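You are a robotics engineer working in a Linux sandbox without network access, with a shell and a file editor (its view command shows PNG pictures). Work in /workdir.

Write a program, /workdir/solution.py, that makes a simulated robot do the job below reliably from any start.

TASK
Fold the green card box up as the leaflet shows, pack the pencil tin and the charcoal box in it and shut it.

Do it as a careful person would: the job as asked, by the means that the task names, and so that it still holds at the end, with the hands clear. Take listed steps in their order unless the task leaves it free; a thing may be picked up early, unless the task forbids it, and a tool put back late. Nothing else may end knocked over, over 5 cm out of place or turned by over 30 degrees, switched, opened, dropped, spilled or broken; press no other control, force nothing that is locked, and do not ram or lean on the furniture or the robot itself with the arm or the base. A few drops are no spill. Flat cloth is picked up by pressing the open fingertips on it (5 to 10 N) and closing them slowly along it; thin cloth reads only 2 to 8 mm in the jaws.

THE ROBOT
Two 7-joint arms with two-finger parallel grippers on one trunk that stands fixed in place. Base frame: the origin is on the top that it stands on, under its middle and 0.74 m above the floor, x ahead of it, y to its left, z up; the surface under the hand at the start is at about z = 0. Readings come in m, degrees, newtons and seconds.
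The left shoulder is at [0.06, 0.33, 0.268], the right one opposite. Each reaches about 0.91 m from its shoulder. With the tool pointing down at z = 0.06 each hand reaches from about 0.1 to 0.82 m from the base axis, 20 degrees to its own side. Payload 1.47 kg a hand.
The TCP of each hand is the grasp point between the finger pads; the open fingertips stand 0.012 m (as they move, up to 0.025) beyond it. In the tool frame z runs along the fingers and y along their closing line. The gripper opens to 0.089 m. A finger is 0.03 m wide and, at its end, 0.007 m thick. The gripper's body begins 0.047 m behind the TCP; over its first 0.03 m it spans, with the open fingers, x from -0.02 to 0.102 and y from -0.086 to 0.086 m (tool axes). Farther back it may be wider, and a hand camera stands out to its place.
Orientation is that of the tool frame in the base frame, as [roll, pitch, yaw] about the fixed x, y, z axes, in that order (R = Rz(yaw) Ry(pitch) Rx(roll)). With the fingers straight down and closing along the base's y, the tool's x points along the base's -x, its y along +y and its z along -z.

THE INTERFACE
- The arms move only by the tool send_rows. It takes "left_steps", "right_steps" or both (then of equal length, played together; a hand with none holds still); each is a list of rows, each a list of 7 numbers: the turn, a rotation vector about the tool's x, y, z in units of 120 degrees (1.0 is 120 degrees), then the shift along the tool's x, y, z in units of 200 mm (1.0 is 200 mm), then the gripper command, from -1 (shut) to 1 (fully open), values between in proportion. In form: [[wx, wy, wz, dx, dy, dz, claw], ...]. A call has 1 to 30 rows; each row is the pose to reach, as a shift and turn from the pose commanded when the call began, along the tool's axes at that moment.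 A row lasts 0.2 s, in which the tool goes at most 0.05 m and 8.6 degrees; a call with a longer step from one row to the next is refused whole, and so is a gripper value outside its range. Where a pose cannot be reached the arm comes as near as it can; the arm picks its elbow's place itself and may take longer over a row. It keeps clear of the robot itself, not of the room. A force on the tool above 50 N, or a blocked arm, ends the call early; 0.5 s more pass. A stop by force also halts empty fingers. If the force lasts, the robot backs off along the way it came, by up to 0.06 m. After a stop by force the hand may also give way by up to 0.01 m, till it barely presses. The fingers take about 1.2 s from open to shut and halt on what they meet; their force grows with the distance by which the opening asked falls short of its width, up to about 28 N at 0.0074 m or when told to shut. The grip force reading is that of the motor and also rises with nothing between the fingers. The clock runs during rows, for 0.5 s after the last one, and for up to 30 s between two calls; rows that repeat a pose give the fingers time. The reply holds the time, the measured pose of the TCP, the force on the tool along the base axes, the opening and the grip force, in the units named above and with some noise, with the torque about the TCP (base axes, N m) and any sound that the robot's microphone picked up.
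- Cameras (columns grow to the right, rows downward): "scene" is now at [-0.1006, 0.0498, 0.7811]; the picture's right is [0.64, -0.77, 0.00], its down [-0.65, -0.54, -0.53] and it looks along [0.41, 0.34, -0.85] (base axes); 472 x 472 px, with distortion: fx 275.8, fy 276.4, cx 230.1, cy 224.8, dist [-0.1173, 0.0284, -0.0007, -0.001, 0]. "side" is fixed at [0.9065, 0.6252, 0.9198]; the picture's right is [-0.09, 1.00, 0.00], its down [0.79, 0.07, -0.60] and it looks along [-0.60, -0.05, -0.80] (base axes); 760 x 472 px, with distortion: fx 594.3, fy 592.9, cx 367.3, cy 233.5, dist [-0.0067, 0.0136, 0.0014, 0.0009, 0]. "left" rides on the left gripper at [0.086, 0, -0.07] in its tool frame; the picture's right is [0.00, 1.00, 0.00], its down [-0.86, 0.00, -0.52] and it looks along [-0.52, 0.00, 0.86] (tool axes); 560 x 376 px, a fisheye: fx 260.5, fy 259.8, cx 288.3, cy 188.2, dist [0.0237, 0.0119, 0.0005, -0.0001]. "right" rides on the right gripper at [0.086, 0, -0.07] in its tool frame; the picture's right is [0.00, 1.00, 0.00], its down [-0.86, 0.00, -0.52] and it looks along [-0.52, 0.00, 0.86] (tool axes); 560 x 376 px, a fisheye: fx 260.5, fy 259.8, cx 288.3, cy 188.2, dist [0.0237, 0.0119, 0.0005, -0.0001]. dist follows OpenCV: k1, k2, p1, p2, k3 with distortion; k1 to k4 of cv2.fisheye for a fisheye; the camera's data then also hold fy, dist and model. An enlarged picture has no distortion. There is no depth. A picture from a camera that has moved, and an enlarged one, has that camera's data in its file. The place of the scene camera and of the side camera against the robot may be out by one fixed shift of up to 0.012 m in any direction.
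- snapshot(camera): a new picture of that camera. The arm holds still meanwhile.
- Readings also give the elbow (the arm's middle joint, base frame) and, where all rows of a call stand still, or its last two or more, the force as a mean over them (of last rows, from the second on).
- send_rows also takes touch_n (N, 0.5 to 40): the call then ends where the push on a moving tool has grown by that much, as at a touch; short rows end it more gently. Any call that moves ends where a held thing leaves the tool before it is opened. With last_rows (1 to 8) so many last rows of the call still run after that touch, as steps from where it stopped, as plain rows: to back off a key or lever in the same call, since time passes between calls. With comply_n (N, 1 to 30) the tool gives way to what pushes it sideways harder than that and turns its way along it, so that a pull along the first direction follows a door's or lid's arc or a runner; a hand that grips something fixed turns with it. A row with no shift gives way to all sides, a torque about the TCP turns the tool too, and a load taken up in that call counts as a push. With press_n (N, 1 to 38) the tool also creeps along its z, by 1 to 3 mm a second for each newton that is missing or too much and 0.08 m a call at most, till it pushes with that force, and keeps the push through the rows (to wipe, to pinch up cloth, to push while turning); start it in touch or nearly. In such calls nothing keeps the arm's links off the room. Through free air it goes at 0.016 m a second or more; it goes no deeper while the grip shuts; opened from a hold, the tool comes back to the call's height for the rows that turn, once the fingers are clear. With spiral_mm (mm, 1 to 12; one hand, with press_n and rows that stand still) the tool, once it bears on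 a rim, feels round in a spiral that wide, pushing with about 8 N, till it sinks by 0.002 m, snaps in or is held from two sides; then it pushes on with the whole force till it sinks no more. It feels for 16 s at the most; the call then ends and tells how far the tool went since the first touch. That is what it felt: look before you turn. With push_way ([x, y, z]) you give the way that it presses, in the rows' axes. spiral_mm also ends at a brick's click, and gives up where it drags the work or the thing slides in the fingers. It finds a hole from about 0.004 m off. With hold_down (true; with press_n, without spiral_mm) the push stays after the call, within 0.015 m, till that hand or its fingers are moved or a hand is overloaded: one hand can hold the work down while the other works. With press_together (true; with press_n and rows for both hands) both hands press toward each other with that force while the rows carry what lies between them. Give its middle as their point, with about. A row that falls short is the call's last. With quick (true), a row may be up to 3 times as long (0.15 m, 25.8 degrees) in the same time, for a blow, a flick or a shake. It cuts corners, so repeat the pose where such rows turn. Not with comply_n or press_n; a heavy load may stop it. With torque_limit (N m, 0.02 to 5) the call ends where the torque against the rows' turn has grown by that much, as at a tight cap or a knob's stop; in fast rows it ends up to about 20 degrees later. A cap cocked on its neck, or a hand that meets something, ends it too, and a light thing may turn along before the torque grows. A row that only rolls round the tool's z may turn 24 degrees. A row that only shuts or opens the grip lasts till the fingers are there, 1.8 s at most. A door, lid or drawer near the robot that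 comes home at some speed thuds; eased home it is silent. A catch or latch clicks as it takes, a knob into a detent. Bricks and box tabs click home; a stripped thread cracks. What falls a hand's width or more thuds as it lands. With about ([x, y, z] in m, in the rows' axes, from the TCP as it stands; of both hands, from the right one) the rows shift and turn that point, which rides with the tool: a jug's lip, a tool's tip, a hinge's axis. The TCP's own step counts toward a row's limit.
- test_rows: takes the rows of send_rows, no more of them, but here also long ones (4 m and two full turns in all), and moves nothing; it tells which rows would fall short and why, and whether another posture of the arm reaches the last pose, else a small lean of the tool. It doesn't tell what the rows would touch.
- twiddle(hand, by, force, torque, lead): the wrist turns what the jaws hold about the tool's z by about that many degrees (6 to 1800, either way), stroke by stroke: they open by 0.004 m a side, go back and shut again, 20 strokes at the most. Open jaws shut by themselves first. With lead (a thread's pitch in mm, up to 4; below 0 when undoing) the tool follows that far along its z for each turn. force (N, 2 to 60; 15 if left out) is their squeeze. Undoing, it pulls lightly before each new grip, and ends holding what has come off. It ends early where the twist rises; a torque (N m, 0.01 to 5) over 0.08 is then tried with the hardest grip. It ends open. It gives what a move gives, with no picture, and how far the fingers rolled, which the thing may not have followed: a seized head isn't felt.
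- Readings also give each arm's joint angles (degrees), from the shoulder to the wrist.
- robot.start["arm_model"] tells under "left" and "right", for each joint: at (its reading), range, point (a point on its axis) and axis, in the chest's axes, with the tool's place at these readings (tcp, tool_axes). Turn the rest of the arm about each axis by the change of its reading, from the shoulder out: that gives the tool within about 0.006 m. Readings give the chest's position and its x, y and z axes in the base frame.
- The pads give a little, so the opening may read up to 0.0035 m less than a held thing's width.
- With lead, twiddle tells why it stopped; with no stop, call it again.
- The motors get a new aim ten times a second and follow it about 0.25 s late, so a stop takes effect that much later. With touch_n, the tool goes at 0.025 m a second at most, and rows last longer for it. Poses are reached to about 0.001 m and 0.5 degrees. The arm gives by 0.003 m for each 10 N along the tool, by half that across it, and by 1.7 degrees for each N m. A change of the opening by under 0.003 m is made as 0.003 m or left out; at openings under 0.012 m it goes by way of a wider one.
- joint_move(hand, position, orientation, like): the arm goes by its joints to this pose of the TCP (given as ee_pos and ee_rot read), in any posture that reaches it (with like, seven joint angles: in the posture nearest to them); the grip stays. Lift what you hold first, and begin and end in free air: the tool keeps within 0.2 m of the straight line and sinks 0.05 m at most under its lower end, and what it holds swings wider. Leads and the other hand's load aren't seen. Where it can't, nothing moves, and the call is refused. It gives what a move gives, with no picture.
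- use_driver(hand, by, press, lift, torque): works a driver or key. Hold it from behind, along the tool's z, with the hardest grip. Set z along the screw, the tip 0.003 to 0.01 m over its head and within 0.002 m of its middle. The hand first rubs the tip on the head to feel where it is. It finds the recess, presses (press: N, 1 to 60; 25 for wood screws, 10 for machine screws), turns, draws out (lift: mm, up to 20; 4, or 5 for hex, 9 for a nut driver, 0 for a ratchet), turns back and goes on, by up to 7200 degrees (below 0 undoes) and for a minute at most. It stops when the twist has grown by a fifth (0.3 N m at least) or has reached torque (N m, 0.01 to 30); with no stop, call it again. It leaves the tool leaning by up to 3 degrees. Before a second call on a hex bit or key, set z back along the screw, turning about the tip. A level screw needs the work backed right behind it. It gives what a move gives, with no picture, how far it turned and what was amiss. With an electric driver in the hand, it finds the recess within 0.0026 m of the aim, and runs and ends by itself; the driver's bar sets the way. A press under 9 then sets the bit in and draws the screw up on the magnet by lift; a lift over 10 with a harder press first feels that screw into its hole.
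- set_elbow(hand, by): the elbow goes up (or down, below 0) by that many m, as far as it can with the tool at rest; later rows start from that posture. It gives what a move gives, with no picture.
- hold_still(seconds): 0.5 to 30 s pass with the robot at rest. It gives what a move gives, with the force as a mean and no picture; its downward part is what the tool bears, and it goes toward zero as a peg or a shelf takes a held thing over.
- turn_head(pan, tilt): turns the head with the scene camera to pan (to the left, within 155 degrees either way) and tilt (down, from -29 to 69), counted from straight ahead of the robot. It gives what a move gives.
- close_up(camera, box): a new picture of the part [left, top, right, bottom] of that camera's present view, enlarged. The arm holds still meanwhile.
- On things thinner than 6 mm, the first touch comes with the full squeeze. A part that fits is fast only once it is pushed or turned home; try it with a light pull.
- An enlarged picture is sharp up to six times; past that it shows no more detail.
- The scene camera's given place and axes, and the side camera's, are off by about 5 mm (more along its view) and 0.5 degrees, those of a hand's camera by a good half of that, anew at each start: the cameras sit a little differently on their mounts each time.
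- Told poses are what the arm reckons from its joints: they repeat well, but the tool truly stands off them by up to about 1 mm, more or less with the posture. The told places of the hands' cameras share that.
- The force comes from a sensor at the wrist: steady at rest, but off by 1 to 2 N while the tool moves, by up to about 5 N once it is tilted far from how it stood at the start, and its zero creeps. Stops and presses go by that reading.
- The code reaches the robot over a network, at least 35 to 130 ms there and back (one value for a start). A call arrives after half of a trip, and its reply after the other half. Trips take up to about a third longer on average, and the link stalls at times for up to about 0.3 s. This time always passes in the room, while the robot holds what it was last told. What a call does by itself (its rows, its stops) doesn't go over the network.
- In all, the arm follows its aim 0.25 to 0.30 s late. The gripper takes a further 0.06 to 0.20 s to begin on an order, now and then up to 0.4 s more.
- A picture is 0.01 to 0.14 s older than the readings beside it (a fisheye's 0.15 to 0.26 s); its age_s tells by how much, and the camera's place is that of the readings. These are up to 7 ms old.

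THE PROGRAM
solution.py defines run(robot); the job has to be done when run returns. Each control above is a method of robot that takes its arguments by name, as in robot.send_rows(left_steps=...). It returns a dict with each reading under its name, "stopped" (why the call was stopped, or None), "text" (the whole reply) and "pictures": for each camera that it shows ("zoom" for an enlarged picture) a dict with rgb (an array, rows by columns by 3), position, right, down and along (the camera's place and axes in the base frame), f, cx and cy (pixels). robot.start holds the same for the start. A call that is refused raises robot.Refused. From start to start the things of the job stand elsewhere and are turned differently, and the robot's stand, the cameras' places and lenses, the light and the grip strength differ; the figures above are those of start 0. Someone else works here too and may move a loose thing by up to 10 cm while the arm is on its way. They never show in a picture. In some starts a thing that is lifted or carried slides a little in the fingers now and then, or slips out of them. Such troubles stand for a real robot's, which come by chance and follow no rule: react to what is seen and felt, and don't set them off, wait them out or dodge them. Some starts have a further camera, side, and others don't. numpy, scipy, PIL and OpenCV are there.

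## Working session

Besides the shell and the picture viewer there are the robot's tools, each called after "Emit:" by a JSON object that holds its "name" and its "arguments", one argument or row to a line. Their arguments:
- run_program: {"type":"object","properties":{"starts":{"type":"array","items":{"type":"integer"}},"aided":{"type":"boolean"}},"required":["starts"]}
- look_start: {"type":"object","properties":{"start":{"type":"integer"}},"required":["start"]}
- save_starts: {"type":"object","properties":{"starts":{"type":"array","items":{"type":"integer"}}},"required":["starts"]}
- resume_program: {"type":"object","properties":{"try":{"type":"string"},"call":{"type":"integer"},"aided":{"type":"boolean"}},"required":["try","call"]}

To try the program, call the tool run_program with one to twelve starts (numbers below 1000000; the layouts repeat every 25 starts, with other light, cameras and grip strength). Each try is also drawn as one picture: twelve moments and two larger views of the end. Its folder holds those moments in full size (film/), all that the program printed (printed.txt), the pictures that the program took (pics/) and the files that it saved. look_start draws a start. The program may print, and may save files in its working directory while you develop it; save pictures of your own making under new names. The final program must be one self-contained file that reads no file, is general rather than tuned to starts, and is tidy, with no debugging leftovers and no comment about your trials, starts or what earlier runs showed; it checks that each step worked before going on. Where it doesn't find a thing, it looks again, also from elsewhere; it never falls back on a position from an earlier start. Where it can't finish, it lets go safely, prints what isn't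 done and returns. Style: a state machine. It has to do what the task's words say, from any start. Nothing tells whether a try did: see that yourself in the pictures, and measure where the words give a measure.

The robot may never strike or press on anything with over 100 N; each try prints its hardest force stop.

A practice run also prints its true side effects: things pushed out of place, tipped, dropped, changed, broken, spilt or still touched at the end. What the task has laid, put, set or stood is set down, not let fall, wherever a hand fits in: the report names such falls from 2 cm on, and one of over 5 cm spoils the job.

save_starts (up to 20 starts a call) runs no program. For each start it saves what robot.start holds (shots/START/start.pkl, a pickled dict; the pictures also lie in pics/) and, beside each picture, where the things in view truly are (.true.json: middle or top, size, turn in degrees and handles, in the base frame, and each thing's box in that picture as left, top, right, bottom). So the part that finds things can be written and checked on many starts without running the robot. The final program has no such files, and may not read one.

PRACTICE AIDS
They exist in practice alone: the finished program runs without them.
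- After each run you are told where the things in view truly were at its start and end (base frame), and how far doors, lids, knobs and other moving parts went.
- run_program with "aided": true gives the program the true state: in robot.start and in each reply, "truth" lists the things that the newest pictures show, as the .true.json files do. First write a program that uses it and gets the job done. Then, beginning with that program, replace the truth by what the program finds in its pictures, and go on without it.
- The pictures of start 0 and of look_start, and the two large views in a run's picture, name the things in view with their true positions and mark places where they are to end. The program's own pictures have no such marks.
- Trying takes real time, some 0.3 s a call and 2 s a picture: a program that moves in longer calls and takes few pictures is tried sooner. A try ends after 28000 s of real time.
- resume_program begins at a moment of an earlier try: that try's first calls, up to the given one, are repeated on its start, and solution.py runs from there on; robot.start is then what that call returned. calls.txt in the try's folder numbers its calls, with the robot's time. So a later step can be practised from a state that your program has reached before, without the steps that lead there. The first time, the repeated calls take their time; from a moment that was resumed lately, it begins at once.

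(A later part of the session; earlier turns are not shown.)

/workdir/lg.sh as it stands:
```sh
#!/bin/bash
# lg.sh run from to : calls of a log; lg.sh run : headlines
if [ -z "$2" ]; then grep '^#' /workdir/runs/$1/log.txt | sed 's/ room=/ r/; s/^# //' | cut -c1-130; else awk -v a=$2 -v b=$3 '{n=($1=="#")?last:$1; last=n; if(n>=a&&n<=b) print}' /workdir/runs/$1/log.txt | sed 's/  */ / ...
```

View /tmp/a.png

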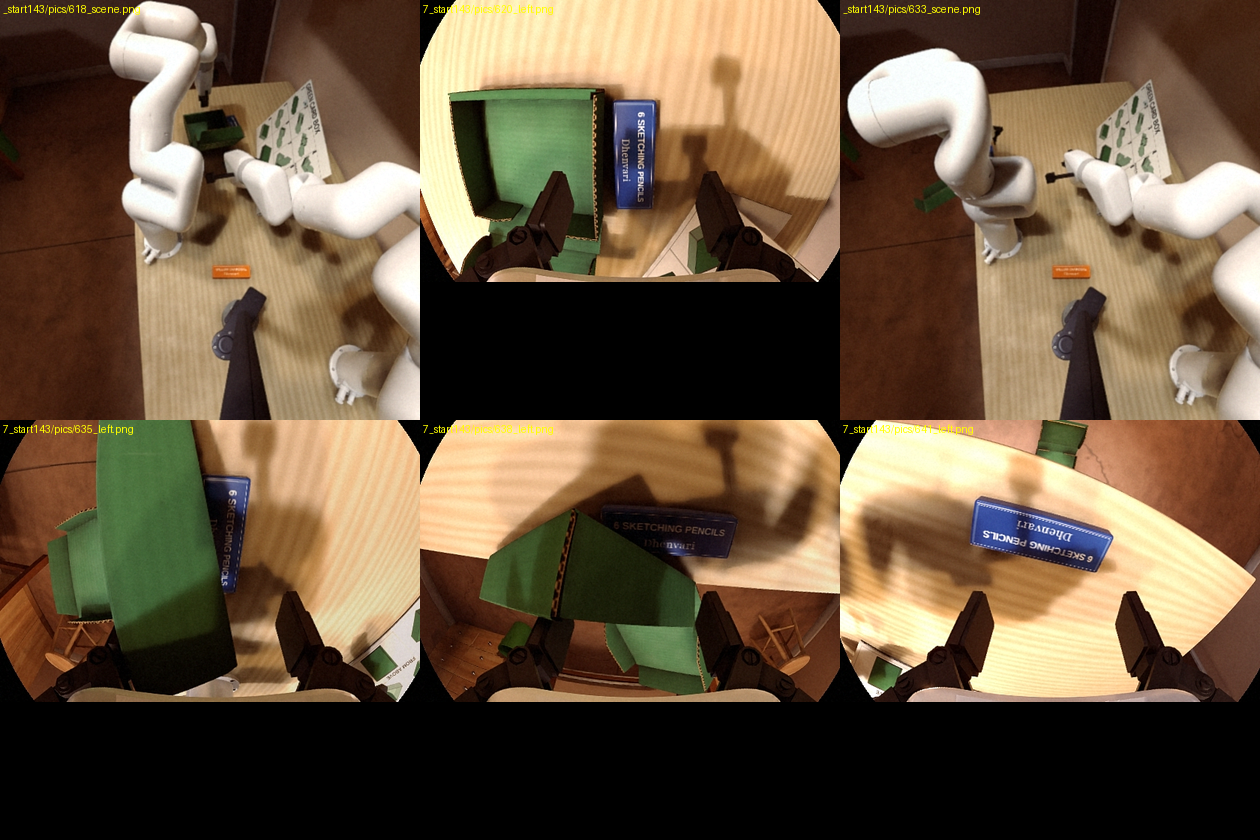

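```bash
cd /workdir && ./lg.sh 077_start138 | grep -v '^OK' | cut -c1-110; grep -h "pick.*1959" runs/07[37]*/log.txt | grep -o "w=[0-9.]*" | sort | uniq -c | tr '\n' ' '; grep -h "pick<.* w=" runs/073*/log.txt | grep -o "w=[34][0-9.]*" | sort | uniq -c | tr '\n' ' '
```

```text
LEAFLET 9 moved (0,0,-0.0) err (-4,3,0.3) 
9 t=14 clear pencil tin [left side] v0 by left r24 at (289,438,147.6) -> (329,508,147.6)
26 t=44 shift_box  [left side] v0 by left r24 at (289,438,147.6) -> (329,508,147.6)
39 t=66 crease  [right side] v0 by left r17 at (325,490,147.6)
77 t=131 crease  [left side] v0 by left r18 at (332,489,145.8)
108 t=190 shift_box  [right back ear] v0 by left r24 at (319,493,148.9) -> (419,479,128.7)
125 t=229 crease  [right back ear] v0 by left r22 at (420,478,129.0)
171 t=296 crease  [left back ear] v0 by left r23 at (418,479,129.0)
196 t=334 crease  [right front ear] v0 by left r23 at (417,478,129.0)
223 t=380 crease  [left front ear] v0 by left r23 at (417,478,129.0)
243 t=410 shift_box  [front wall] v0 by left r24 at (416,477,128.8) -> (376,497,136.3)
258 t=463 crease  [front wall] v0 by left r24 at (377,497,136.6)
300 t=548 shift_box  [left wing] v0 by left r24 at (374,494,136.4) -> (454,614,143.9)
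320 t=606 crease  [left wing] v0 by left r24 at (452,614,143.6)
368 t=691 crease  [right wing] v0 by left r12 at (439,623,145.8)
398 t=741 shift_box  [flap] v0 by right r12 at (449,615,144.6) -> (515,541,137.1)
419 t=808 crease  [flap] v0 by right r12 at (514,541,137.1)
455 t=869 shift_box  [back wall] v0 by right r14 at (516,546,136.9) -> (350,512,151.9)
472 t=905 crease  [back wall] v0 by right r12 at (348,512,151.7)
LEAFLET 499 moved (0,0,-0.0) err (-158,-0,1.8) updated
499 t=957 pack  [pencil tin] v0 by left r24 at (346,511,152.2)
TROUBLE at 500 in pack: found no way to move the pencil tin
505 t=962 pack  [pencil tin] v0 by left r24 at (346,511,152.2)
TROUBLE at 506 in pack: found no way to move the pencil tin
511 t=967 pack  [pencil tin] v0 by left r24 at (346,511,152.2)
TROUBLE at 512 in pack: found no way to move the pencil tin
517 t=972 pack  [pencil tin] v0 by left r24 at (346,511,152.3)
TROUBLE at 518 in pack: found no way to move the pencil tin
523 t=977 pack  [pencil tin] v0 by left r24 at (346,511,152.2)
TROUBLE at 524 in pack: found no way to move the pencil tin
529 t=982 pack  [pencil tin] v0 by left r24 at (346,511,152.2)
TROUBLE at 530 in pack: found no way to move the pencil tin
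END missing ['pencil tin', 'charcoal box', 'lid'] t=988 calls=532 wall=1811 cpu=250 leaflet (0,0,0.0)
      2 w=0.0       4 w=37.1       5 w=37.2       2 w=37.7       2 w=43.9       6 w=44.0       5 w=44.1       2 w=44.2       1 w=46.7      18 w=37.2       4 w=37.3       6 w=37.5       2 w=37.6       2 w=37.7       6 w=43.9      30 w=44.0       5 w=44.1 
```

```bash
cd /workdir && ./lg.sh 077_start120 | tail -12 | cut -c1-110; ./lg.sh 077_start120 612 637 150
```

```text
TROUBLE at 598 in check: the lid stands at 85 degrees
603 t=1030 shift_box  [lid] v0 by right r24 at (468,462,139.3) -> (468,442,139.3)
TROUBLE at 613 in shift_box: the fingers came down on the wall
617 t=1054 shift_box  [lid] v0 by right r24 at (472,462,139.8) -> (452,442,139.8)
TROUBLE at 621 in shift_box: the fingers came down on the wall
625 t=1064 shift_box  [lid] v0 by right r24 at (473,463,139.8) -> (453,443,139.8)
TROUBLE at 629 in shift_box: the fingers came down on the wall
633 t=1073 shift_box  [lid] v0 by right r24 at (472,463,139.7) -> (452,443,139.7)
TROUBLE at 637 in shift_box: the fingers came down on the wall
641 t=1083 shift_box  [lid] v0 by right r24 at (473,464,139.6) -> (453,444,139.6)
TROUBLE at 645 in shift_box: the fingers came down on the wall
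END missing ['lid'] t=1092 calls=647 wall=1961 cpu=142 leaflet (0,0,0.0)
 612 t=1049 approach<take_wall:1594 l tip=[0.2 -78.5 89.9] F=[0.2 0.1 0.8] w=35.1 
 613 t=1052 take_wall<slide:1849 l tip=[-0.2 -78.3 45.8] F=[-0.1 0.2 2.] w=35.1 RS=90
# TROUBLE at 613 in shift_box: the fingers came down on the wall
 614 t=1053 let_go<recover:2193 l tip=[0.3 -78.3 95.9] F=[0.3 0.1 0.9] w=35.1 
 615 t=1054 let_go<recover:2193 r tip=[-302.7 640.7 305.4] F=[0.7 0.2 0.1] w=0.0 
 616 t=1054 snap look_at_box<recover:1498 
 616 trk l (472,462,139.8) n=140 f=0.80 sd=0.8,0.16 BW=86~1.4(25, 1) L=97~1.5(31, 5) 1s
 616 ERR (-3,-1,0.1)
 617 t=1054 snap watch_leaflet<choose:1465 
# 617 t=1054 shift_box [lid] v0 by right room=24 at (472,462,139.8) -> (452,442,139.8)
 618 t=1058 go<travel:923 l tip=[-0.5 -77.9 89.5] F=[0.1 -0. 0.8] w=35.1 
 619 t=1058 snap look_at_box<approach:1498 
 619 trk l (472,463,139.8) n=132 f=0.84 sd=0.6,0.14 0s
 619 ERR (-2,-2,0.2)
 620 t=1059 approach<take_wall:1594 l tip=[-0.2 -78.1 89.5] F=[0.1 -0.1 0.8] w=35.1 
 621 t=1062 take_wall<slide:1849 l tip=[-0.5 -77.8 45.9] F=[0.4 0.3 1.6] w=35.1 
# TROUBLE at 621 in shift_box: the fingers came down on the wall
 622 t=1063 let_go<recover:2193 l tip=[-0.5 -77.7 95.] F=[-0.1 0.2 0.9] w=35.1 
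 623 t=1064 let_go<recover:2193 r tip=[-302.3 645. 305.4] F=[0.7 0.3 0.1] w=0.0 
 624 t=1064 snap look_at_box<recover:1498 
 624 trk l (473,463,139.8) n=147 f=0.86 sd=0.7,0.15 BW=84~1.2(25, 1) L=98~1.3(31, 7) 1s
 624 ERR (-3,-3,0.2) BW-4 L+4
 625 t=1064 snap watch_leaflet<choose:1465 
# 625 t=1064 shift_box [lid] v0 by right room=24 at (473,463,139.8) -> (453,443,139.8)
 626 t=1068 go<travel:923 l tip=[-0.3 -77.9 90.1] F=[0.2 0.1 1.] w=35.1 
 627 t=1068 snap look_at_box<approach:1498 
 627 trk l (472,463,139.7) n=141 f=0.92 sd=0.5,0.14 0s
 627 ERR (-2,-2,0.1) BW-4 L+4
 628 t=1069 approach<take_wall:1594 l tip=[-0.5 -78.5 89.9] F=[0.3 -0.1 1.] w=35.1 
 629 t=1071 take_wall<slide:1849 l tip=[-0.7 -78.7 45.8] F=[-0.1 0. 1.5] w=35.1 
# TROUBLE at 629 in shift_box: the fingers came down on the wall
 630 t=1072 let_go<recover:2193 l tip=[-0.2 -78.3 94.8] F=[0.3 -0.2 0.7] w=35.1 
 631 t=1073 let_go<recover:2193 r tip=[-303.1 644.8 305.4] F=[0.8 0.3 0.] w=0.0 
 632 t=1073 snap look_at_box<recover:1498 
 632 trk l (472,463,139.7) n=141 f=0.89 sd=0.6,0.15 BW=85~1.1(25, 1) L=98~1.2(33, 3) 1s
 632 ERR (-3,-2,-0.0) L+4
 633 t=1073 snap watch_leaflet<choose:1465 
# 633 t=1073 shift_box [lid] v0 by right room=24 at (472,463,139.7) -> (452,443,139.7)
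 634 t=1077 go<travel:923 l tip=[0. -77.6 89.8] F=[0.1 -0. 1.2] w=35.1 
 635 t=1077 snap look_at_box<approach:1498 
 635 trk l (472,463,139.8) n=146 f=0.88 sd=0.5,0.15 0s
 635 ERR (-3,-2,0.1) L+4
 636 t=1078 approach<take_wall:1594 l tip=[0. -77.6 90.1] F=[0.1 -0.1 1.1] w=35.1 
 637 t=1081 take_wall<slide:1849 l tip=[0.2 -77.7 45.7] F=[0.4 0.3 2.] w=35.1 
# TROUBLE at 637 in shift_box: the fingers came down on the wall
```

```bash
cd /workdir && ./lg.sh 077_start120 586 602 150 | grep -v snap; ./lg.sh 077_start119 590 626 130 | grep -v -e snap -e 'go<'; grep -h -B3 "OK lid" runs/07[37]*/log.txt | grep trk | cut -c1-130
```

```text
 586 t=999 lid:1831 l tip=[-0.1 -97.6 33.4] F=[0.4 -0.6 1.1] w=0.0 
 587 t=1005 swing<lid:1824 r tip=[-0.1 28.1 76.3] F=[0.4 1.1 1.5] w=0.0 O=[0 -1 1] BW=90 L=66
 588 t=1006 swing<lid:1824 r tip=[-0. 28.1 76.3] F=[0.2 1.2 1.4] w=0.0 O=[0 -1 1] 
 589 t=1008 lid:1834 l tip=[-0.1 -115.1 55.2] F=[0.5 0.2 0.9] w=0.0 
 590 t=1011 lid:1835 l tip=[0.3 -83.8 54.9] F=[1.1 -2.6 0.9] w=0.0 F=94 L=60
 591 t=1015 swing<lid:1824 r tip=[0.8 19.5 67.5] F=[-0.8 8.4 9.8] w=0.0 O=[0 -5 1] F=115 L=75
 592 t=1016 lid:1837 l tip=[-0.2 -125. 57.] F=[0.4 0.5 1.] w=0.0 BW=88 F=90 L=90
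 593 t=1019 swing<lid:1824 r tip=[0.2 13.9 53.6] F=[-0.5 3.2 7.3] w=0.0 O=[0 0 1] BW=91 F=88 LBE=92 L=92 RBE=94
 594 t=1022 hold lid:1839 r tip=[0.3 13.6 53.6] F=[-0.3 2.1 7.] w=0.0 O=[0 0 1] 
 595 t=1025 lid:1840 r tip=[-0.4 15.8 132.4] F=[0.4 -0. -1.] w=0.0 O=[0 0 1] BW=88 F=86 LBE=90 L=94 RBE=92
 596 t=1026 lid:1841 l tip=[-0.3 -125.1 106.1] F=[0.1 0.2 1.1] w=0.0 
 598 trk lr (468,462,139.4) n=251 f=0.69 sd=0.2,0.15 BW=94~1.0(33, 11) L=85~0.9(75, 18) 3s
 598 ERR (0,2,-0.2) BW+6 L-9
# TROUBLE at 598 in check: the lid stands at 85 degrees
 599 t=1029 let_go<recover:2193 l tip=[-1.7 -117.4 105.9] F=[-0.2 -0.1 1.2] w=0.0 
 600 t=1030 let_go<recover:2193 r tip=[-1. 23.2 132.7] F=[0.2 0.2 -0.4] w=0.0 
 602 trk lr (468,462,139.3) n=246 f=0.66 sd=0.2,0.15 BW=96~0.9(32, 12) L=84~0.8(76, 15) 2s
 602 ERR (0,2,-0.3) BW+7 L-10
 590 t=1089 lid:1837 l tip=[0.1 -125.4 58.] F=[-0.7 0.3 0.1] w=0.0 BW=88 F=89 L=91
 591 t=1092 swing<lid:1824 r tip=[1.4 14.6 53.8] F=[-0.4 2.6 8.] w=0.0 O=[-1 0 0] BW=91 L=92 RBE=95
 592 t=1095 hold lid:1839 r tip=[1.4 14.4 53.7] F=[-0. 1.9 8.5] w=0.0 O=[-1 0 0] 
 593 t=1098 lid:1840 r tip=[0.1 15.8 132.8] F=[-0.1 -0.4 -0.6] w=0.0 O=[-1 0 0] BW=88 F=86 LBE=91 L=94 RBE=92
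 594 t=1099 lid:1841 l tip=[0.2 -125.5 106.5] F=[-0.6 0. 0.1] w=0.0 
 596 trk lr (405,479,144.4) n=264 f=0.74 sd=0.3,0.16 BW=93~1.3(30, 15) L=85~1.0(76, 18) 2s
 596 ERR (-0,-0,-0.7) L-9 BW+5
# TROUBLE at 596 in check: the lid stands at 85 degrees
 600 trk lr (405,480,144.4) n=247 f=0.76 sd=0.3,0.14 BW=80~0.4(14, 9) L=99~0.5(79, 19) 2s
 600 ERR (0,-1,-0.6) L+5 BW-8
# 601 t=1104 crease [lid] v0 by right room=17 at (405,480,144.4)
 605 trk lr (405,480,144.4) n=242 f=0.77 sd=0.4,0.15 0s
 605 ERR (0,-1,-0.7) L+5 BW-8
 606 t=1110 approach<lid:1594 l tip=[-0.5 -133.6 103.7] F=[-1.9 1.1 -0.3] w=0.0 
 607 t=1113 lid:1827 l tip=[0.2 -123.4 33.6] F=[-1.8 0.9 -0.4] w=0.0 
 611 trk lr (405,482,144.2) n=187 f=0.78 sd=0.4,0.13 0s
 611 ERR (1,-2,-0.9) L+5 BW-8
 612 t=1117 approach<lid:1594 r tip=[0.3 0.2 96.9] F=[-0.1 -0.4 -0.4] w=0.0 O=[-2 1 0] 
 613 t=1118 lid:1831 l tip=[-0.4 -96.8 33.8] F=[-1.7 0.7 -0.3] w=0.0 
 614 t=1124 swing<lid:1824 r tip=[0.3 28.7 74.5] F=[0.1 -0.4 -0.4] w=0.0 O=[-2 1 0] LBE=90 RBE=91
 615 t=1126 lid:1834 l tip=[-0.4 -113.8 54.8] F=[-0.7 0.1 0.] w=0.0 
 616 t=1129 lid:1835 l tip=[-0.2 -82.4 55.3] F=[-0.9 0.1 0.] w=0.0 
 617 t=1133 swing<lid:1824 r tip=[0.4 19. 56.1] F=[0.4 -0.6 -0.4] w=0.0 O=[-1 0 0] 
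 618 t=1135 lid:1837 l tip=[-0.3 -124.5 57.5] F=[-0.5 0.4 -0.2] w=0.0 
 619 t=1138 swing<lid:1824 r tip=[0.9 14. 53.1] F=[-0.2 0.7 6.6] w=0.0 O=[-1 1 0] BW=90 F=88 L=92
 620 t=1141 hold lid:1839 r tip=[0.9 13.9 53.1] F=[-0.2 0.6 6.7] w=0.0 O=[-1 0 0] 
 621 t=1144 lid:1840 r tip=[0. 15.5 131.9] F=[-0. -0.3 -0.5] w=0.0 O=[0 0 0] BW=88 F=85 L=95
 622 t=1145 lid:1841 l tip=[-1.1 -124.7 106.] F=[-0.8 0.3 0.2] w=0.0 
 624 trk lr (404,476,144.2) n=252 f=0.77 sd=0.3,0.13 BW=84~0.5(15, 7) L=95~0.5(87, 12) 2s
 624 ERR (0,-0,-0.6) LBE+4 BW-4
# OK lid 95 true 95
# END missing [] t=1149 calls=626 wall=1855 cpu=148 leaflet (0,0,0.0)
  551 trk lr (446,448,143.1) n=220 f=0.72 sd=0.2,0.15 BW=87~1.1(40, 3) L=92~1.1(45, 24) 2s
  798 trk lr (374,500,152.7) n=218 f=0.79 sd=0.3,0.13 BW=88~1.1(40, 3) L=94~1.4(32, 6) 1s
  467 trk lr (430,465,166.3) n=254 f=0.65 sd=0.3,0.15 BW=87~0.5(18, 5) L=92~0.5(76, 25) 2s
  608 trk lr (396,489,150.8) n=242 f=0.64 sd=0.2,0.14 BW=89~1.1(38, 3) L=91~1.1(68, 19) 2s
  601 trk lr (388,469,151.8) n=268 f=0.69 sd=0.3,0.14 BW=86~0.5(16, 8) L=95~0.5(86, 11) 2s
  690 trk lrl (227,442,15.1) n=369 f=0.67 sd=0.4,0.13 BW=85~0.5(38, 9) L=96~0.6(115, 44) 3s
  604 trk lr (449,469,142.0) n=278 f=0.81 sd=0.2,0.14 BW=90~1.1(39, 3) L=91~1.1(66, 7) 2s
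  847 trk lr (384,503,148.1) n=221 f=0.63 sd=0.3,0.15 BW=90~0.9(41, 1) L=87~0.7(54, 41) 2s
  805 trk lr (351,492,161.2) n=311 f=0.76 sd=0.4,0.14 BW=89~0.5(17, 8) L=91~0.6(93, 5) 2s
  680 trk lr (513,409,128.3) n=299 f=0.85 sd=0.2,0.14 BW=90~0.9(41, 1) L=91~0.9(89, 6) 2s
  624 trk lr (404,476,144.2) n=252 f=0.77 sd=0.3,0.13 BW=84~0.5(15, 7) L=95~0.5(87, 12) 2s
  552 trk lr (504,422,136.4) n=255 f=0.71 sd=0.3,0.15 BW=92~1.1(34, 8) L=87~0.9(73, 21) 2s
  689 trk lr (351,497,152.5) n=274 f=0.63 sd=0.4,0.14 BW=84~0.6(23, 3) L=96~0.6(76, 25) 2s
  1461 trk lr (373,196,132.4) n=343 f=0.83 sd=0.3,0.13 BW=86~0.5(19, 7) L=95~0.6(89, 10) 2s
  694 trk lr (324,509,155.8) n=314 f=0.75 sd=0.3,0.14 BW=86~0.5(23, 2) L=95~0.5(96, 7) 2s
```

```bash
cd /workdir && cat src/52_fit.py
```

```text
# ---------------------------------------------------------------------------------- the card's edges in pictures

# A state lists the box's place, the angles of its creases, and each hand camera's turn and shift on its mount.
PLACE, ANGLES = slice(0, 3), slice(3, 3 + len(PANELS))
MOUNT = {hand: slice(ANGLES.stop + 6 * k, ANGLES.stop + 6 * k + 6) for k, hand in enumerate(HANDS)}
CREASE = {name: ANGLES.start + k for k, name in enumerate(PANELS)}
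SPREADS = np.r_[0.005, 0.005, 1.5, 1e-3, [1.2] * (len(PANELS) - 1), [0.35, 0.35, 0.35, 0.003, 0.003, 0.006] * 2]
HAND_BODY_ROW = 352


class Outline:
    """The borders of both faces of all panels as the blank lies flat, and a chart of it in millimetres."""

    def __init__(self):
        self.chart, parts = np.zeros((540, 300), np.uint8), []
        for k, (_, _, outline) in enumerate(PANELS.values()):
            cv2.fillPoly(self.chart, [np.round(16 * (1000 * outline[:, :2] + (150, 200))).astype(np.int32)], k + 1, shift=4)
            points, along = rim(outline, 0.007)
            outward = np.cross(along, UP) * np.sign(np.cross(outline, np.roll(outline, -1, 0))[:, 2].sum())
            parts += [(np.full(len(points), k), points + z * UP, along, outward) for z in (0, CARD)]
        self.panel, self.points, self.along, self.outward = map(np.concatenate, zip(*parts))
        self.cut = self.panel_at(self.points + 0.0014 * self.outward) < 0

    def panel_at(self, points):
        column, row = np.moveaxis(np.round(1000 * points[..., :2] + (150, 200)).clip(0, (299, 539)).astype(int), -1, 0)
        return self.chart[row, column].astype(int) - 1

    def hits(self, poses, eye, points):
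        """For each panel and each point, at what part of the way from the eye to the point the ray meets that panel."""
        inverse = np.linalg.inv(poses)
        start, end = apply(inverse, eye[None]), apply(inverse, points)
        part = (CARD / 2 - start[..., 2]) / (end[..., 2] - start[..., 2] + 1e-12)
        met = self.panel_at(start + part[..., None] * (end - start)) == np.arange(len(poses))[:, None]
        return np.where(met & (part > 0), part, np.inf)

    def placed(self, state, rows=slice(None)):
        """The panels' poses and these border points in the base frame."""
        poses = flat(state[PLACE]) @ panel_poses(dict(zip(PANELS, state[ANGLES])))
        return poses, apply(poses[self.panel[rows]], self.points[rows, None])[:, 0]

    def in_view(self, state, eye, balls, rows):
        """Those of these border points where green should end as seen from the eye, and a step across the edge at each."""
        poses, points = self.placed(state, rows)
        R, ray, distance = poses[self.panel[rows], :3, :3], unit(points - eye), norm(points - eye)
        along, outward = ((R @ ways[rows, :, None])[..., 0] for ways in (self.along, self.outward))
        through, across = R[..., 2] * (CARD - 2 * self.points[rows, 2:]), unit(np.cross(ray, along))
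        brown = self.cut[rows] & (dot(outward, ray) < 0)
        step = across * (np.sign(dot(across, np.where(brown[:, None], through, outward))) * distance * 0.011)[:, None]
        keep = (brown | (dot(through, ray) > 0)) & (abs(dot(ray, along)) < 0.95) & ~hidden(eye, points, balls)
        wide = brown & (abs(dot(through, across)) > 0.006 * distance)
        before, at, beyond = (self.hits(poses, eye, points + k * step) for k in (-1, 0, 1))
        at[self.panel[rows], np.arange(len(rows))] = np.inf
        keep &= np.isfinite(before).any(0) & (wide | ~np.isfinite(beyond).any(0)) & (at.min(0) > 1 - 0.0005 / distance)
        return rows[keep], points[keep], along[keep], step[keep]


OUTLINE = Outline()


def camera_of(shot, state):
    if not shot.hand:
        return shot.told
    return shot.told @ pose(spin(state[MOUNT[shot.hand]][:3]), state[MOUNT[shot.hand]][3:])


def match(shot, state, reach, rows=np.arange(len(OUTLINE.panel))):
    """The border points that the picture should show, the way across each edge, and how many pixels off it is found."""
    shot.camera = camera_of(shot, state)
    rows, points, along, step = OUTLINE.in_view(state, shot.camera[:3, 3], shot.balls, rows)
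    pixels, inside = shot.project(points)
    tangent = unit(shot.project(points + 0.001 * along)[0] - pixels)
    normal = tangent[:, ::-1] * [1, -1]
    normal *= np.sign(dot(normal, shot.project(points + step)[0] - pixels))[:, None]
    offsets = np.arange(-reach - 2, reach + 2.1, 0.5)
    red, green, _ = shot.sample(pixels[:, None, None] + offsets[:, None, None] * normal[:, None, None]
                                + np.array([-1.5, 0, 1.5])[:, None] * tangent[:, None, None]).mean(-1)
    redness, excess = np.log(red / green), red - green
    card = red < 0.98 * green + 7
    valid = card[:, :-8] & (redness[:, 7:-1] > redness[:, :-8] + 0.12) & (~card[:, 7:-1] | (red[:, 7:-1] > red[:, :-8] + 3))
    rise = (excess[:, 6:-2] - excess[:, 2:-6]) / (green[:, 4:-4] + 20)
    peak = np.argmax(valid * rise / (1 + (offsets[4:-4] / reach) ** 2), 1)
    near = abs(np.arange(rise.shape[1]) - peak[:, None]) <= 3
    slope = near * np.maximum(excess[:, 5:-3] - excess[:, 3:-5], 0) ** 2 + 1e-9
    off = np.where(valid.any(1), (slope * offsets[4:-4]).sum(1) / slope.sum(1), np.inf)
    keep = inside & (pixels[:, 1] < HAND_BODY_ROW) & (np.isfinite(off) | (green.mean(1) > 24))
    return rows[keep], normal[keep], off[keep]


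def cover(shots, state):
    """How much more green than other colour the card's silhouette covers in the pictures."""
    rows, total = np.nonzero(OUTLINE.points[:, 2] == 0)[0], 0.0
    points, starts = OUTLINE.placed(state, rows)[1], np.nonzero(np.diff(OUTLINE.panel[rows]))[0] + 1
    for shot in shots:
        chart = shot.chart("card")[::4, ::4]
        silhouette = np.zeros(chart.shape, np.uint8)
        for ring in np.split(np.round(shot.project(points, camera_of(shot, state))[0] / 4).astype(np.int32), starts):
            cv2.fillPoly(silhouette, [ring], 1)
        total += (chart * silhouette).sum() / 8
    return total


class Fit:
    """The state that best suits the pictures and a prior, its covariance, and which expected edges were found."""

    def __init__(self, shots, state, covariance, reaches=(14, 9, 6, 4, 3, 3)):
        prior, information = state, np.linalg.inv(covariance)
        for reach in reaches:
            matches = [match(shot, state, reach) for shot in shots]

            def positions(x):
                return np.concatenate([dot(shot.project(OUTLINE.placed(x, rows)[1], camera_of(shot, x))[0], normal)
                                       for shot, (rows, normal, _) in zip(shots, matches)])

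            here = positions(state)
            J = np.array([(positions(state + change) - here) / change.sum() for change in np.diag(SPREADS / 50)]).T
            off = np.concatenate([found for _, _, found in matches])
            trust = np.concatenate([np.full(len(rows), 3 / max(1, len(rows) / 30)) for rows, _, _ in matches]) * np.isfinite(off)
            off, change = np.nan_to_num(off, posinf=99), 0 * state
            for scale in (1, 0.5, 0.3):
                weights = trust / (1 + ((off - J @ change) / (scale * reach)) ** 2) ** 2
                total = information + J.T * weights @ J
                change = np.linalg.solve(total, J.T * weights @ off + information @ (prior - state))
            state = state + change
        self.state, self.covariance = state, np.linalg.inv(total)
        self.panel = OUTLINE.panel[np.concatenate([rows for rows, _, _ in matches])]
        self.found = abs(off - J @ change) < 1.6
        self.score = self.found.sum() - 0.7 * (~self.found).sum() + cover(shots, state)
        self.spreads = np.sqrt(np.diag(self.covariance))

    def sure(self):
        return self.found.sum() > 30 and self.found.mean() > 0.5

    def count(self, name):
        """How many points of a panel's border were found, and how many were missed."""
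        mine = self.panel == CREASE[name] - ANGLES.start
        return (mine & self.found).sum(), (mine & ~self.found).sum()


def family(name):
    """A panel and all that hang on it."""
    return [name] + [member for child, (parent, _, _) in PANELS.items() if parent == name for member in family(child)]


def sets_of(name):
    """The creases that work on this one moves, and the angles at which they may be left."""
    if name in ("back wall", "lid"):
        return ["back wall", "lid"], list(itertools.product(range(0, 91, 5), range(0, 96, 5)))
    if name == "front wall":
        rolled = ((0, 0), (45, 0), (45, 45), (84, 95))
        return family(name), [(angle, *rest) for angle in range(0, 94, 3) for rest in rolled]
    if name.endswith("side"):
        return family(name), [(angle, bent, bent) for angle in range(-4, 110, 4) for bent in (0, -10, -20, -30, -40)]
    return [name], [(angle,) for angle in range(-10, 120, 3)]


def swing(shots, state, name):
    """The state with the creases of that step at the angles that suit the pictures best."""
    names, angles = sets_of(name)
    rows = np.nonzero(np.isin(OUTLINE.panel + ANGLES.start, [CREASE[member] for member in family(names[0])]))[0]
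    states = np.tile(state, (len(angles), 1))
    states[:, [CREASE[member] for member in names]] = angles
    scores = np.array([cover(shots, x) for x in states])
    best = np.argsort(-scores)[:50]
    for i in best:
        off = np.concatenate([match(shot, states[i], 4, rows)[2] for shot in shots])
        scores[i] += (1.5 / (1 + (off / 2.5) ** 2) - 0.5).sum()
    return states[best[np.argmax(scores[best])]]
```

```bash
cd /workdir && ./lg.sh 077_start122 | grep -v '^OK' | cut -c1-110 | tail -12;  ./lg.sh 077_start122 205 262 130 | grep -v -e snap -e 'go<' -e set_
```

```text
TROUBLE at 206 in crease: the inner wall doesn't come home
218 t=384 crease  [front wall] v0 by left r24 at (346,511,166.8)
TROUBLE at 241 in crease: the inner wall doesn't come home
248 t=429 crease  [front wall] v0 by left r24 at (345,510,166.8)
TROUBLE at 271 in crease: the inner wall doesn't come home
278 t=471 crease  [front wall] v0 by left r24 at (345,508,166.8)
TROUBLE at 300 in crease: the inner wall doesn't come home
307 t=511 crease  [front wall] v0 by left r24 at (345,507,166.8)
TROUBLE at 329 in crease: the inner wall doesn't come home
340 t=561 crease  [front wall] v0 by left r24 at (345,505,167.0)
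TROUBLE at 361 in crease: the inner wall doesn't come home
END missing ['front wall', 'right wing', 'left wing', 'flap', 'back wall', 'pencil tin', 'charcoal box', 'lid'
 205 t=366 front_wall:1777 l tip=[0.8 -79.1 83.] F=[-0.3 0. -0.1] w=29.7 O=[2 3 26] FW=34 IW=3 LS=87 RS=87 WT=59 STOP row 4 (left 
 206 t=367 front_wall:1777 l tip=[0.1 -79.5 85.] F=[-0.4 0. -0.1] w=32.5 O=[2 3 26] 
# TROUBLE at 206 in crease: the inner wall doesn't come home
 208 t=370 release<let_go:1632 r tip=[1. 53.2 79.6] F=[0.7 1.4 0.9] w=0.0 
 209 t=371 hold release<let_go:1633 r tip=[1. 53.1 79.7] F=[0.4 1.5 1.] w=0.0 
 210 t=373 release<let_go:1633 r tip=[-0.3 48.6 110.1] F=[0.9 1.4 1.] w=0.0 
 212 trk lr (345,511,166.6) n=282 f=0.83 sd=0.2,0.09 FW=23~2.7(12, 2) WT=40~3.8(0, 3) 2s
 217 trk lrl (346,511,166.8) n=522 f=0.89 sd=0.2,0.06 FW=34~0.8(25, 4) WT=33~3.5(1, 4) 1s
 217 ERR (1,-1,-0.3) LFE+4 WT-25 IW+28 RFE+4
# 218 t=384 crease [front wall] v0 by left room=24 at (346,511,166.8)
 221 trk lr (346,512,166.8) n=348 f=0.88 sd=0.3,0.08 0s
 221 ERR (1,-2,-0.4) LFE+4 WT-25 IW+28 RFE+4
 222 t=388 approach<hold:1594 r tip=[0. 53.8 100.8] F=[0.7 1.7 1.1] w=0.0 
 223 t=392 hold:1611 r tip=[-0.6 53.5 23.4] F=[0.8 1.3 1.1] w=0.0 
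 224 t=393 hold:1613 r tip=[-1. 53.4 15.6] F=[0.5 1.4 1.1] w=0.0 
 225 t=396 hold:1618 r tip=[-0.7 54.4 13.4] F=[1.1 0.4 25.4] w=0.0 
 231 trk lr (345,512,166.8) n=251 f=0.80 sd=0.3,0.10 0s
 231 ERR (1,-2,-0.3) LFE+4 WT-25 IW+28 RFE+4
 232 t=406 approach<front_wall:1594 l tip=[-0.5 -182.8 83.1] F=[-0.4 -0.4 -0.3] w=53.5 el=52 O=[1 1 25] 
 233 t=407 front_wall:1769 l tip=[0.1 -158.1 68.7] F=[-0.4 -0.4 0.] w=53.5 el=53 O=[1 1 26] 
 234 t=411 front_wall:1771 l tip=[-0.3 -63.6 45.6] F=[-0.6 -2.6 4.] w=56.3 el=48 O=[1 1 25] FW=68 IW=5 LFE=91 RFE=91 WT=92
 235 t=415 front_wall:1772 l tip=[-1.6 -64.5 24.1] F=[1.4 9.4 15.1] w=50.7 O=[1 0 25] FW=66 IW=16 LS=90 RFE=90 RS=90 WT=94
 236 t=417 front_wall:1773 l tip=[-1.5 -74.1 9.6] F=[1.1 -1.7 4.3] w=42.3 O=[1 0 25] FW=54 IW=8 LFE=88 LS=89 RFE=88 RS=89 WT=102 S
 237 t=418 front_wall:1773 l tip=[-1.6 -74.5 8.8] F=[-0.2 -3.8 8.4] w=42.3 O=[1 0 25] WT=103
 238 t=419 front_wall:1774 l tip=[-1.2 -76.1 8.7] F=[-0.8 -1.6 5.1] w=42.3 O=[1 0 25] FW=51 RFE=87 RS=90
 239 t=421 front_wall:1776 l tip=[-1.1 -80.1 8.2] F=[-0.7 -1.9 4.4] w=41.2 O=[1 0 25] FW=47 LFE=86 RFE=86 WT=105
 240 t=422 front_wall:1777 l tip=[1.1 -79. 82.4] F=[-0.3 -0.1 -0.2] w=33.9 O=[1 0 25] FW=36 IW=4 LFE=87 LS=87 RFE=87 RS=87 WT=59 S
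 241 t=423 front_wall:1777 l tip=[0.5 -79.4 85.2] F=[-0.2 -0.3 -0.2] w=32.5 O=[1 1 25] 
# TROUBLE at 241 in crease: the inner wall doesn't come home
 243 t=426 release<let_go:1632 r tip=[-1. 54.1 79.5] F=[0.6 1.2 1.3] w=0.0 
 244 t=427 hold release<let_go:1633 r tip=[-1. 54.1 79.3] F=[0.9 1.4 0.8] w=0.0 
 245 t=429 release<let_go:1633 r tip=[-1.1 47.9 110.2] F=[0.7 1.7 0.7] w=0.0 
 247 trk lr (345,510,166.8) n=303 f=0.87 sd=0.2,0.09 FW=37~0.7(10, 4) WT=34~1.0(1, 1) 1s
 247 ERR (1,-2,-0.3) WT-26 IW+27 RFE+4
# 248 t=429 crease [front wall] v0 by left room=24 at (345,510,166.8)
 251 trk lr (345,510,166.7) n=302 f=0.88 sd=0.2,0.08 0s
 251 ERR (0,-2,-0.3) WT-26 IW+27 RFE+4
 252 t=433 approach<hold:1594 r tip=[-0.1 54. 101.1] F=[0.8 1.4 1.3] w=0.0 
 253 t=437 hold:1611 r tip=[0.3 53.6 23.5] F=[0.8 1.5 1.1] w=0.0 
 254 t=438 hold:1613 r tip=[0.4 54. 15.3] F=[0.7 1.5 1.1] w=0.0 
 255 t=441 hold:1618 r tip=[0.4 54.5 13.3] F=[3.2 1.6 26.] w=0.0 
 262 trk lr (345,510,166.9) n=231 f=0.84 sd=0.3,0.09 0s
 262 ERR (1,-2,-0.3) WT-26 IW+27 RFE+4
```

```bash
cd /workdir && ./lg.sh 077_start122 184 205 150 | grep -v -e snap -e 'go<' -e set_ | sed 's/front_wall//'; echo; n=$(grep "crease.*front wall" runs/077_start121/log.txt | head -1 | awk '{print $2}'); ./lg.sh 077_start121 $((n+12)) $((n+45)) 150 | grep -e front_wall: -e ERR | sed 's/front_wall//' | tail -15
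```

```text
 184 t=310 hold:1611 r tip=[0.3 53.6 23.2] F=[0.5 1.4 1.1] w=0.0 
 185 t=311 hold:1613 r tip=[0.4 53.5 15.5] F=[0.5 1. 1.2] w=0.0 
 186 t=314 hold:1618 r tip=[0.3 54.5 13.3] F=[2.4 2.3 26.4] w=0.0 
 189 trk lr (345,513,166.7) n=287 f=0.91 sd=0.2,0.07 0s
 189 ERR (1,-1,-0.4)
 190 t=319 approach<land:1594 l tip=[0.4 -176.3 87.2] F=[-0.2 -0.3 -0.1] w=40.0 O=[2 2 26] 
 191 t=323 land<:1642 l tip=[0.1 -176.5 9.2] F=[-0.2 -0.1 0.1] w=40.0 O=[2 2 26] 
 192 t=324 land<:1646 l tip=[0.8 -176.4 3.1] F=[-0.3 -0.3 0.1] w=40.0 O=[2 2 26] 
 193 t=328 :1755 l tip=[0.1 -146.9 38.5] F=[0.4 -9.1 3.7] w=42.3 O=[2 4 26] IW=16 WT=29
 194 t=330 :1756 l tip=[0.1 -172.3 2.9] F=[-0.3 0.2 2.] w=40.0 O=[2 2 26] IW=1 WT=7
 195 t=334 :1757 l tip=[0.3 -125.5 67.5] F=[-0.6 -3.3 0.7] w=40.9 O=[2 4 26] FW=26 IW=14 WT=29
 196 t=337 :1763 l tip=[0. -62.4 72.9] F=[-1.6 -2.3 1.3] w=40.9 O=[2 3 26] FW=46 WT=76
 197 t=340 :1764 l tip=[0.4 -39. 54.7] F=[1.5 -1.2 6.7] w=40.3 O=[2 3 26] FW=60 IW=12 LFE=92 LS=90 RFE=93 RS=90 WT=98
 198 t=349 hold :1765 l tip=[0.3 -38.9 54.7] F=[1.4 -1.2 6.7] w=40.3 O=[2 3 26] 
 199 t=352 :1766 l tip=[0.8 -158.1 67.3] F=[-0.2 -0.3 0.3] w=54.0 O=[2 4 27] FW=33 IW=3 LFE=91 LS=87 RFE=91 RS=88 WT=57
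 200 t=356 :1771 l tip=[0. -63.2 45.4] F=[-0.2 -2.6 3.7] w=57.7 O=[2 3 26] FW=64 IW=5 WT=92
 201 t=360 :1772 l tip=[-1. -65. 22.7] F=[0.4 8.1 14.2] w=45.9 O=[2 3 26] FW=63 IW=14 LFE=88 LS=90 RFE=88 RS=90 WT=96
 202 t=362 :1773 l tip=[-1.4 -73.4 8.7] F=[-1.7 -1.4 4.8] w=42.3 O=[2 3 26] FW=53 IW=10 WT=102
 203 t=363 :1774 l tip=[-1.1 -76.7 9.4] F=[-1.5 -1.5 4.] w=40.3 O=[2 3 27] FW=49 LFE=87 RFE=87
 204 t=365 :1776 l tip=[-0.9 -80.2 8.8] F=[-0.3 -1.1 4.5] w=39.5 O=[2 3 26] FW=45 LS=89 RS=89 WT=104
 205 t=366 :1777 l tip=[0.8 -79.1 83.] F=[-0.3 0. -0.1] w=29.7 O=[2 3 26] FW=34 IW=3 LS=87 RS=87 WT=59 STOP row 4 (left hand): the held thin

 258 t=444 :1766 l tip=[-0.1 -157.1 68.] F=[0.5 0.8 -0.5] w=54.1 O=[-2 2 28] FW=44 IW=3 WT=38
 259 t=448 :1771 l tip=[0.2 -61. 44.8] F=[0.4 -1.5 1.6] w=54.4 O=[-2 1 28] FW=91 IW=9 WT=67
 260 t=451 :1772 l tip=[-0.6 -66.3 19.1] F=[0.5 1.3 4.2] w=33.3 O=[-2 1 28] FW=89 IW=43 RFE=90 WT=98
 261 t=452 :1773 l tip=[-0.6 -70.4 6.3] F=[-0.3 2.3 3.4] w=27.5 O=[-2 1 28] IW=62 LFE=90
 262 t=454 :1774 l tip=[-0.6 -77.8 8.1] F=[-0.5 -4.7 -1.9] w=9.3 O=[-2 1 28] IW=110 WT=71
 263 t=455 :1776 l tip=[-0.4 -79. 7.6] F=[0.1 -0.1 -0.4] w=32.3 O=[-2 1 28] IW=102 WT=77
 264 t=456 :1777 l tip=[-0.3 -80. 86.2] F=[0.3 -0.2 -0.3] w=32.3 O=[-2 2 28] 
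 265 t=458 :1780 l tip=[0.3 -73.4 60.4] F=[0.4 -0.1 -0.5] w=0.0 O=[-1 1 28] WT=78
 266 t=460 :1781 l tip=[-0.1 -74.1 53.] F=[0. 0. -0.3] w=0.0 O=[-1 1 27] IW=98 WT=81 !!heard click, click
 267 t=464 :1782 l tip=[-0.8 -75.2 51.7] F=[2.1 4.2 15.8] w=0.0 O=[-1 0 28] IW=97 WT=82
 268 t=465 :1783 l tip=[-0.7 -73.4 77.3] F=[-0.1 0.1 -0.4] w=0.0 O=[-2 1 28] 
 272 ERR (0,0,-0.7) WT-32 IW-54 c(-2,9,0.1)
 278 ERR (1,0,-0.2) c(-2,9,0.1)
 283 ERR (1,-0,-0.1) c(-2,9,0.1)
 290 ERR (0,2,-0.3) c(-2,9,0.1)
```

```bash
cd /workdir && cat > t_fw.py <<'E'
import re,sys,glob
for f in sorted(sum([glob.glob(f'runs/{r}_*/log.txt') for r in sys.argv[1:]],[])):
    A={}; out=[]; on=False; L=open(f).read().split('\n'); pre=''
    for l in L:
        if l.startswith('#') and 'crease' in l and '[front wall]' in l and not on and not out: on=True; pre=' '.join(f"{k}{A.get(k)}" for k in('LS','RS','LFE','RFE'))
        elif on and l.startswith('#') and 'LEAF' not in l: on=False
        if ' trk ' in l or 'ERR' in l: continue
        for k,v in re.findall(r' ([A-Z]+)=(-?\d+)',l): A[k]=v
        if on and re.search(r'send front_wall',l):
            F=re.search(r'F=\[([^\]]*)',l).group(1).split(); out.append(f"{A.get('FW',0)}/{A.get('WT',0)}:{float(F[1]):.0f},{float(F[2]):.0f}")
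    print(f[5:17],pre,'|',*out[:8])
E
python t_fw.py 073 077
```

```text
073_start108 LS91 RS88 LFE92 RFE90 | 1/28:-10,3 -0/7:-1,0 28/27:-4,1 83/18:-3,1 91/73:-2,7 40/39:-1,0 91/72:-2,2 91/97:1,3
073_start109 LS89 RS89 LFE94 RFE93 | 0/28:-10,5 0/6:-0,0 29/27:-3,1 83/19:-2,2 91/73:-1,7 41/37:-1,-0 91/69:-3,1 91/98:-1,4
073_start110 LS89 RS88 LFE92 RFE91 | 0/28:-9,4 0/6:-0,1 27/27:-3,1 83/18:-2,2 91/71:-1,8 43/39:-0,1 91/69:-1,3 91/98:2,5
073_start111 LS88 RS88 LFE90 RFE92 | 0/29:-9,3 0/7:-1,0 28/27:-4,1 82/18:-2,2 90/68:-2,7 43/37:-0,1 90/69:-1,2 90/98:1,4
073_start112 LS88 RS90 LFE93 RFE92 | 0/27:-10,5 0/6:0,0 29/25:-3,1 84/17:-2,2 91/70:-1,6 43/38:-0,0 91/66:-2,2 91/98:0,5
073_start113 LS90 RS89 LFE92 RFE93 | 0/29:-8,4 0/7:1,1 27/29:-2,1 78/26:-1,3 91/72:-1,7 42/38:1,1 91/70:-0,2 89/97:1,2
073_start114 LS92 RS87 LFE93 RFE92 | 0/30:-8,4 0/8:0,1 27/30:-2,1 79/26:-1,2 90/68:-1,8 42/38:1,-0 90/68:-1,2 90/98:0,1
073_start115 LS92 RS90 LFE92 RFE94 | 0/30:-9,4 0/7:-0,0 27/29:-3,0 82/20:-2,1 91/66:-1,7 43/37:-2,-1 90/66:-3,1 90/97:-2,2
073_start116 LS87 RS90 LFE92 RFE91 | 0/29:-9,4 0/7:-0,0 27/27:-3,1 82/20:-2,2 91/69:-2,7 44/37:-0,0 91/68:-2,2 89/98:1,4
073_start117 LS90 RS89 LFE92 RFE93 | 0/23:-10,6 0/5:-1,1 30/22:-3,1 83/16:-2,3 91/66:-1,8 42/35:-1,2 91/64:-4,4 91/97:2,1
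073_start118 LS91 RS87 LFE91 RFE90 | 0/29:-9,4 0/7:-0,0 28/28:-2,0 83/19:-2,2 91/72:-1,7 41/39:-1,-0 90/70:-2,1 90/97:-0,0
077_start119 LS89 RS88 LFE92 RFE91 | 0/29:-9,4 0/7:-0,-0 27/28:-3,0 82/20:-2,1 91/72:-2,6 43/38:1,-1 91/70:-2,1 91/97:1,2
077_start120 LS88 RS88 LFE92 RFE92 | 0/29:-10,5 0/7:-0,0 28/28:-3,1 80/23:-2,3 91/71:-2,7 42/38:-1,1 91/69:-2,2 89/96:1,2
077_start121 LS90 RS90 LFE92 RFE92 | 0/28:-9,4 0/7:-0,0 28/27:-2,-0 80/21:-2,2 91/69:-1,6 44/38:1,-0 91/67:-2,2 89/98:1,4
077_start122 LS87 RS88 LFE91 RFE91 | 0/29:-9,4 0/7:0,2 26/29:-3,1 46/76:-2,1 60/98:-1,7 33/57:-0,0 64/92:-3,4 63/96:8,14
077_start124 LS89 RS88 LFE91 RFE93 | 0/28:-8,4 0/7:0,0 28/27:-3,0 82/18:-2,1 91/67:-1,7 44/37:-0,0 91/68:-2,2 91/98:2,3
077_start126 LS90 RS88 LFE91 RFE93 | 0/16:-12,6 0/2:-0,-0 30/15:-3,-0 83/9:-2,1 91/68:-1,6 43/36:-0,-0 91/61:-2,1 88/97:-0,0
077_start128 LS86 RS91 LFE93 RFE91 | -0/30:-9,4 -0/8:-0,0 28/28:-3,-0 81/23:-2,2 91/70:-1,6 44/39:-0,-0 91/68:-2,1 91/97:-0,0
077_start138 LS87 RS91 LFE92 RFE92 | -0/25:-9,5 -0/6:-0,0 29/24:-2,0 84/15:-1,1 91/68:-1,7 41/36:0,0 91/65:-3,2 90/98:-0,4
077_start143 LS88 RS91 LFE92 RFE93 | 0/30:-9,5 0/8:0,1 27/31:-2,1 82/24:-1,2 91/73:0,7 42/39:0,1 91/69:-2,3 91/98:0,1
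```

```bash
cd /workdir && ./lg.sh 077_start121 30 38 170 | grep -v -e snap; for r in 124 128; do ./lg.sh 077_start$r | grep -B2 "LEAFLET" | cut -c1-110 | tail -n +2; done; grep -h "LEAFLET.*updated" runs/077*/log.txt
```

```text
 30 t=44 hold land<fold:1644 l tip=[117.1 20.5 8.8] F=[-0.1 0. 0.] w=60.2 O=[-1 0 28] 
 31 t=45 land<fold:1644 l tip=[118.6 20.4 9.] F=[-0.5 -0. 0.2] w=60.2 O=[-1 1 28] 
 32 t=46 land<fold:1646 l tip=[118.7 20.2 2.6] F=[-0.3 0.1 0.4] w=60.2 O=[-1 1 28] 
 33 t=50 fold:1684 l tip=[87.9 20.5 28.8] F=[-0.2 0.1 -0.4] w=60.2 O=[-2 1 28] 
 34 t=51 fold:1687 l tip=[113.8 20.2 3.3] F=[0.1 0.2 0.] w=60.2 O=[-2 1 28] 
 35 t=54 fold:1684 l tip=[86.8 18.6 38.2] F=[7.7 -1.3 1.6] w=61.1 O=[-6 2 29] RS=46
 36 t=56 fold:1694 l tip=[65. 18.2 49.] F=[11.6 9.3 26.1] w=64.0 O=[-5 1 28] RS=74
 37 t=57 fold:1696 l tip=[63.6 15.7 48.9] F=[-0.2 0.3 0.6] w=69.4 O=[0 -1 1] RS=38 STOP row 3 (left hand): the force on the tool passed its limit at 50 N (the readings
# TROUBLE at 37 in crease: the left arm was stopped: stopped in row 3 (left hand): the force on the tool passed its limit at 50 N (the readings are from after the stop); 
 38 t=58 let_go<recover:2193 l tip=[64.7 15.5 99.7] F=[-0.2 -0.4 -0.3] w=60.5 O=[1 -1 2] 
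--
106 t=184 crease  [left back ear] v0 by left r19 at (386,499,136.5)
OK left back ear 93 true 93
LEAFLET 137 moved (-1,4,1.0) err (8,-1,0.3) updated
--
OK front wall 90 true 89
277 t=474 shift_box  [right wing] v0 by left r24 at (381,495,136.6) -> (461,509,114.1)
LEAFLET 291 moved (-1,4,1.0) err (1,1,-0.7) updated
--
545 t=968 crease  [back wall] v0 by right r15 at (352,512,151.5)
OK back wall 46 true 91
LEAFLET 573 moved (-1,4,1.0) err (-30,-3,-0.2) updated
573 t=1023 pack  [pencil tin] v0 by left r24 at (349,514,151.0)
LEAFLET 602 moved (-36,1,1.0) err (5,-0,-0.2) 
--
545 t=952 crease  [back wall] v0 by right r17 at (322,505,155.3)
OK back wall 44 true 90
LEAFLET 573 moved (0,0,-0.0) err (-43,1,-2.8) updated
573 t=1009 pack  [pencil tin] v0 by left r24 at (322,503,155.2)
LEAFLET 623 moved (-36,-4,-3.0) err (-7,4,0.2) 
# LEAFLET 162 moved (0,0,0.0) err (-5,-1,-0.8) updated
# LEAFLET 206 moved (0,0,0.0) err (8,-0,-1.3) updated
# LEAFLET 47 moved (0,0,-0.0) err (-20,11,0.7) updated
# LEAFLET 137 moved (-1,4,1.0) err (8,-1,0.3) updated
# LEAFLET 291 moved (-1,4,1.0) err (1,1,-0.7) updated
# LEAFLET 573 moved (-1,4,1.0) err (-30,-3,-0.2) updated
# LEAFLET 11 moved (0,0,-0.0) err (16,2,-1.0) updated
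# LEAFLET 249 moved (0,0,-0.0) err (2,2,-1.0) updated
# LEAFLET 796 moved (0,0,-0.0) err (1,-2,-1.0) updated
# LEAFLET 886 moved (0,0,-0.0) err (17,4,-0.5) updated
# LEAFLET 1060 moved (0,0,-0.0) err (3,-2,-1.5) updated
# LEAFLET 1352 moved (0,0,-0.0) err (2,3,-0.5) updated
# LEAFLET 573 moved (0,0,-0.0) err (-43,1,-2.8) updated
# LEAFLET 499 moved (0,0,-0.0) err (-158,-0,1.8) updated
# LEAFLET 490 moved (-1,0,-0.0) err (-3,6,-0.8) updated
```

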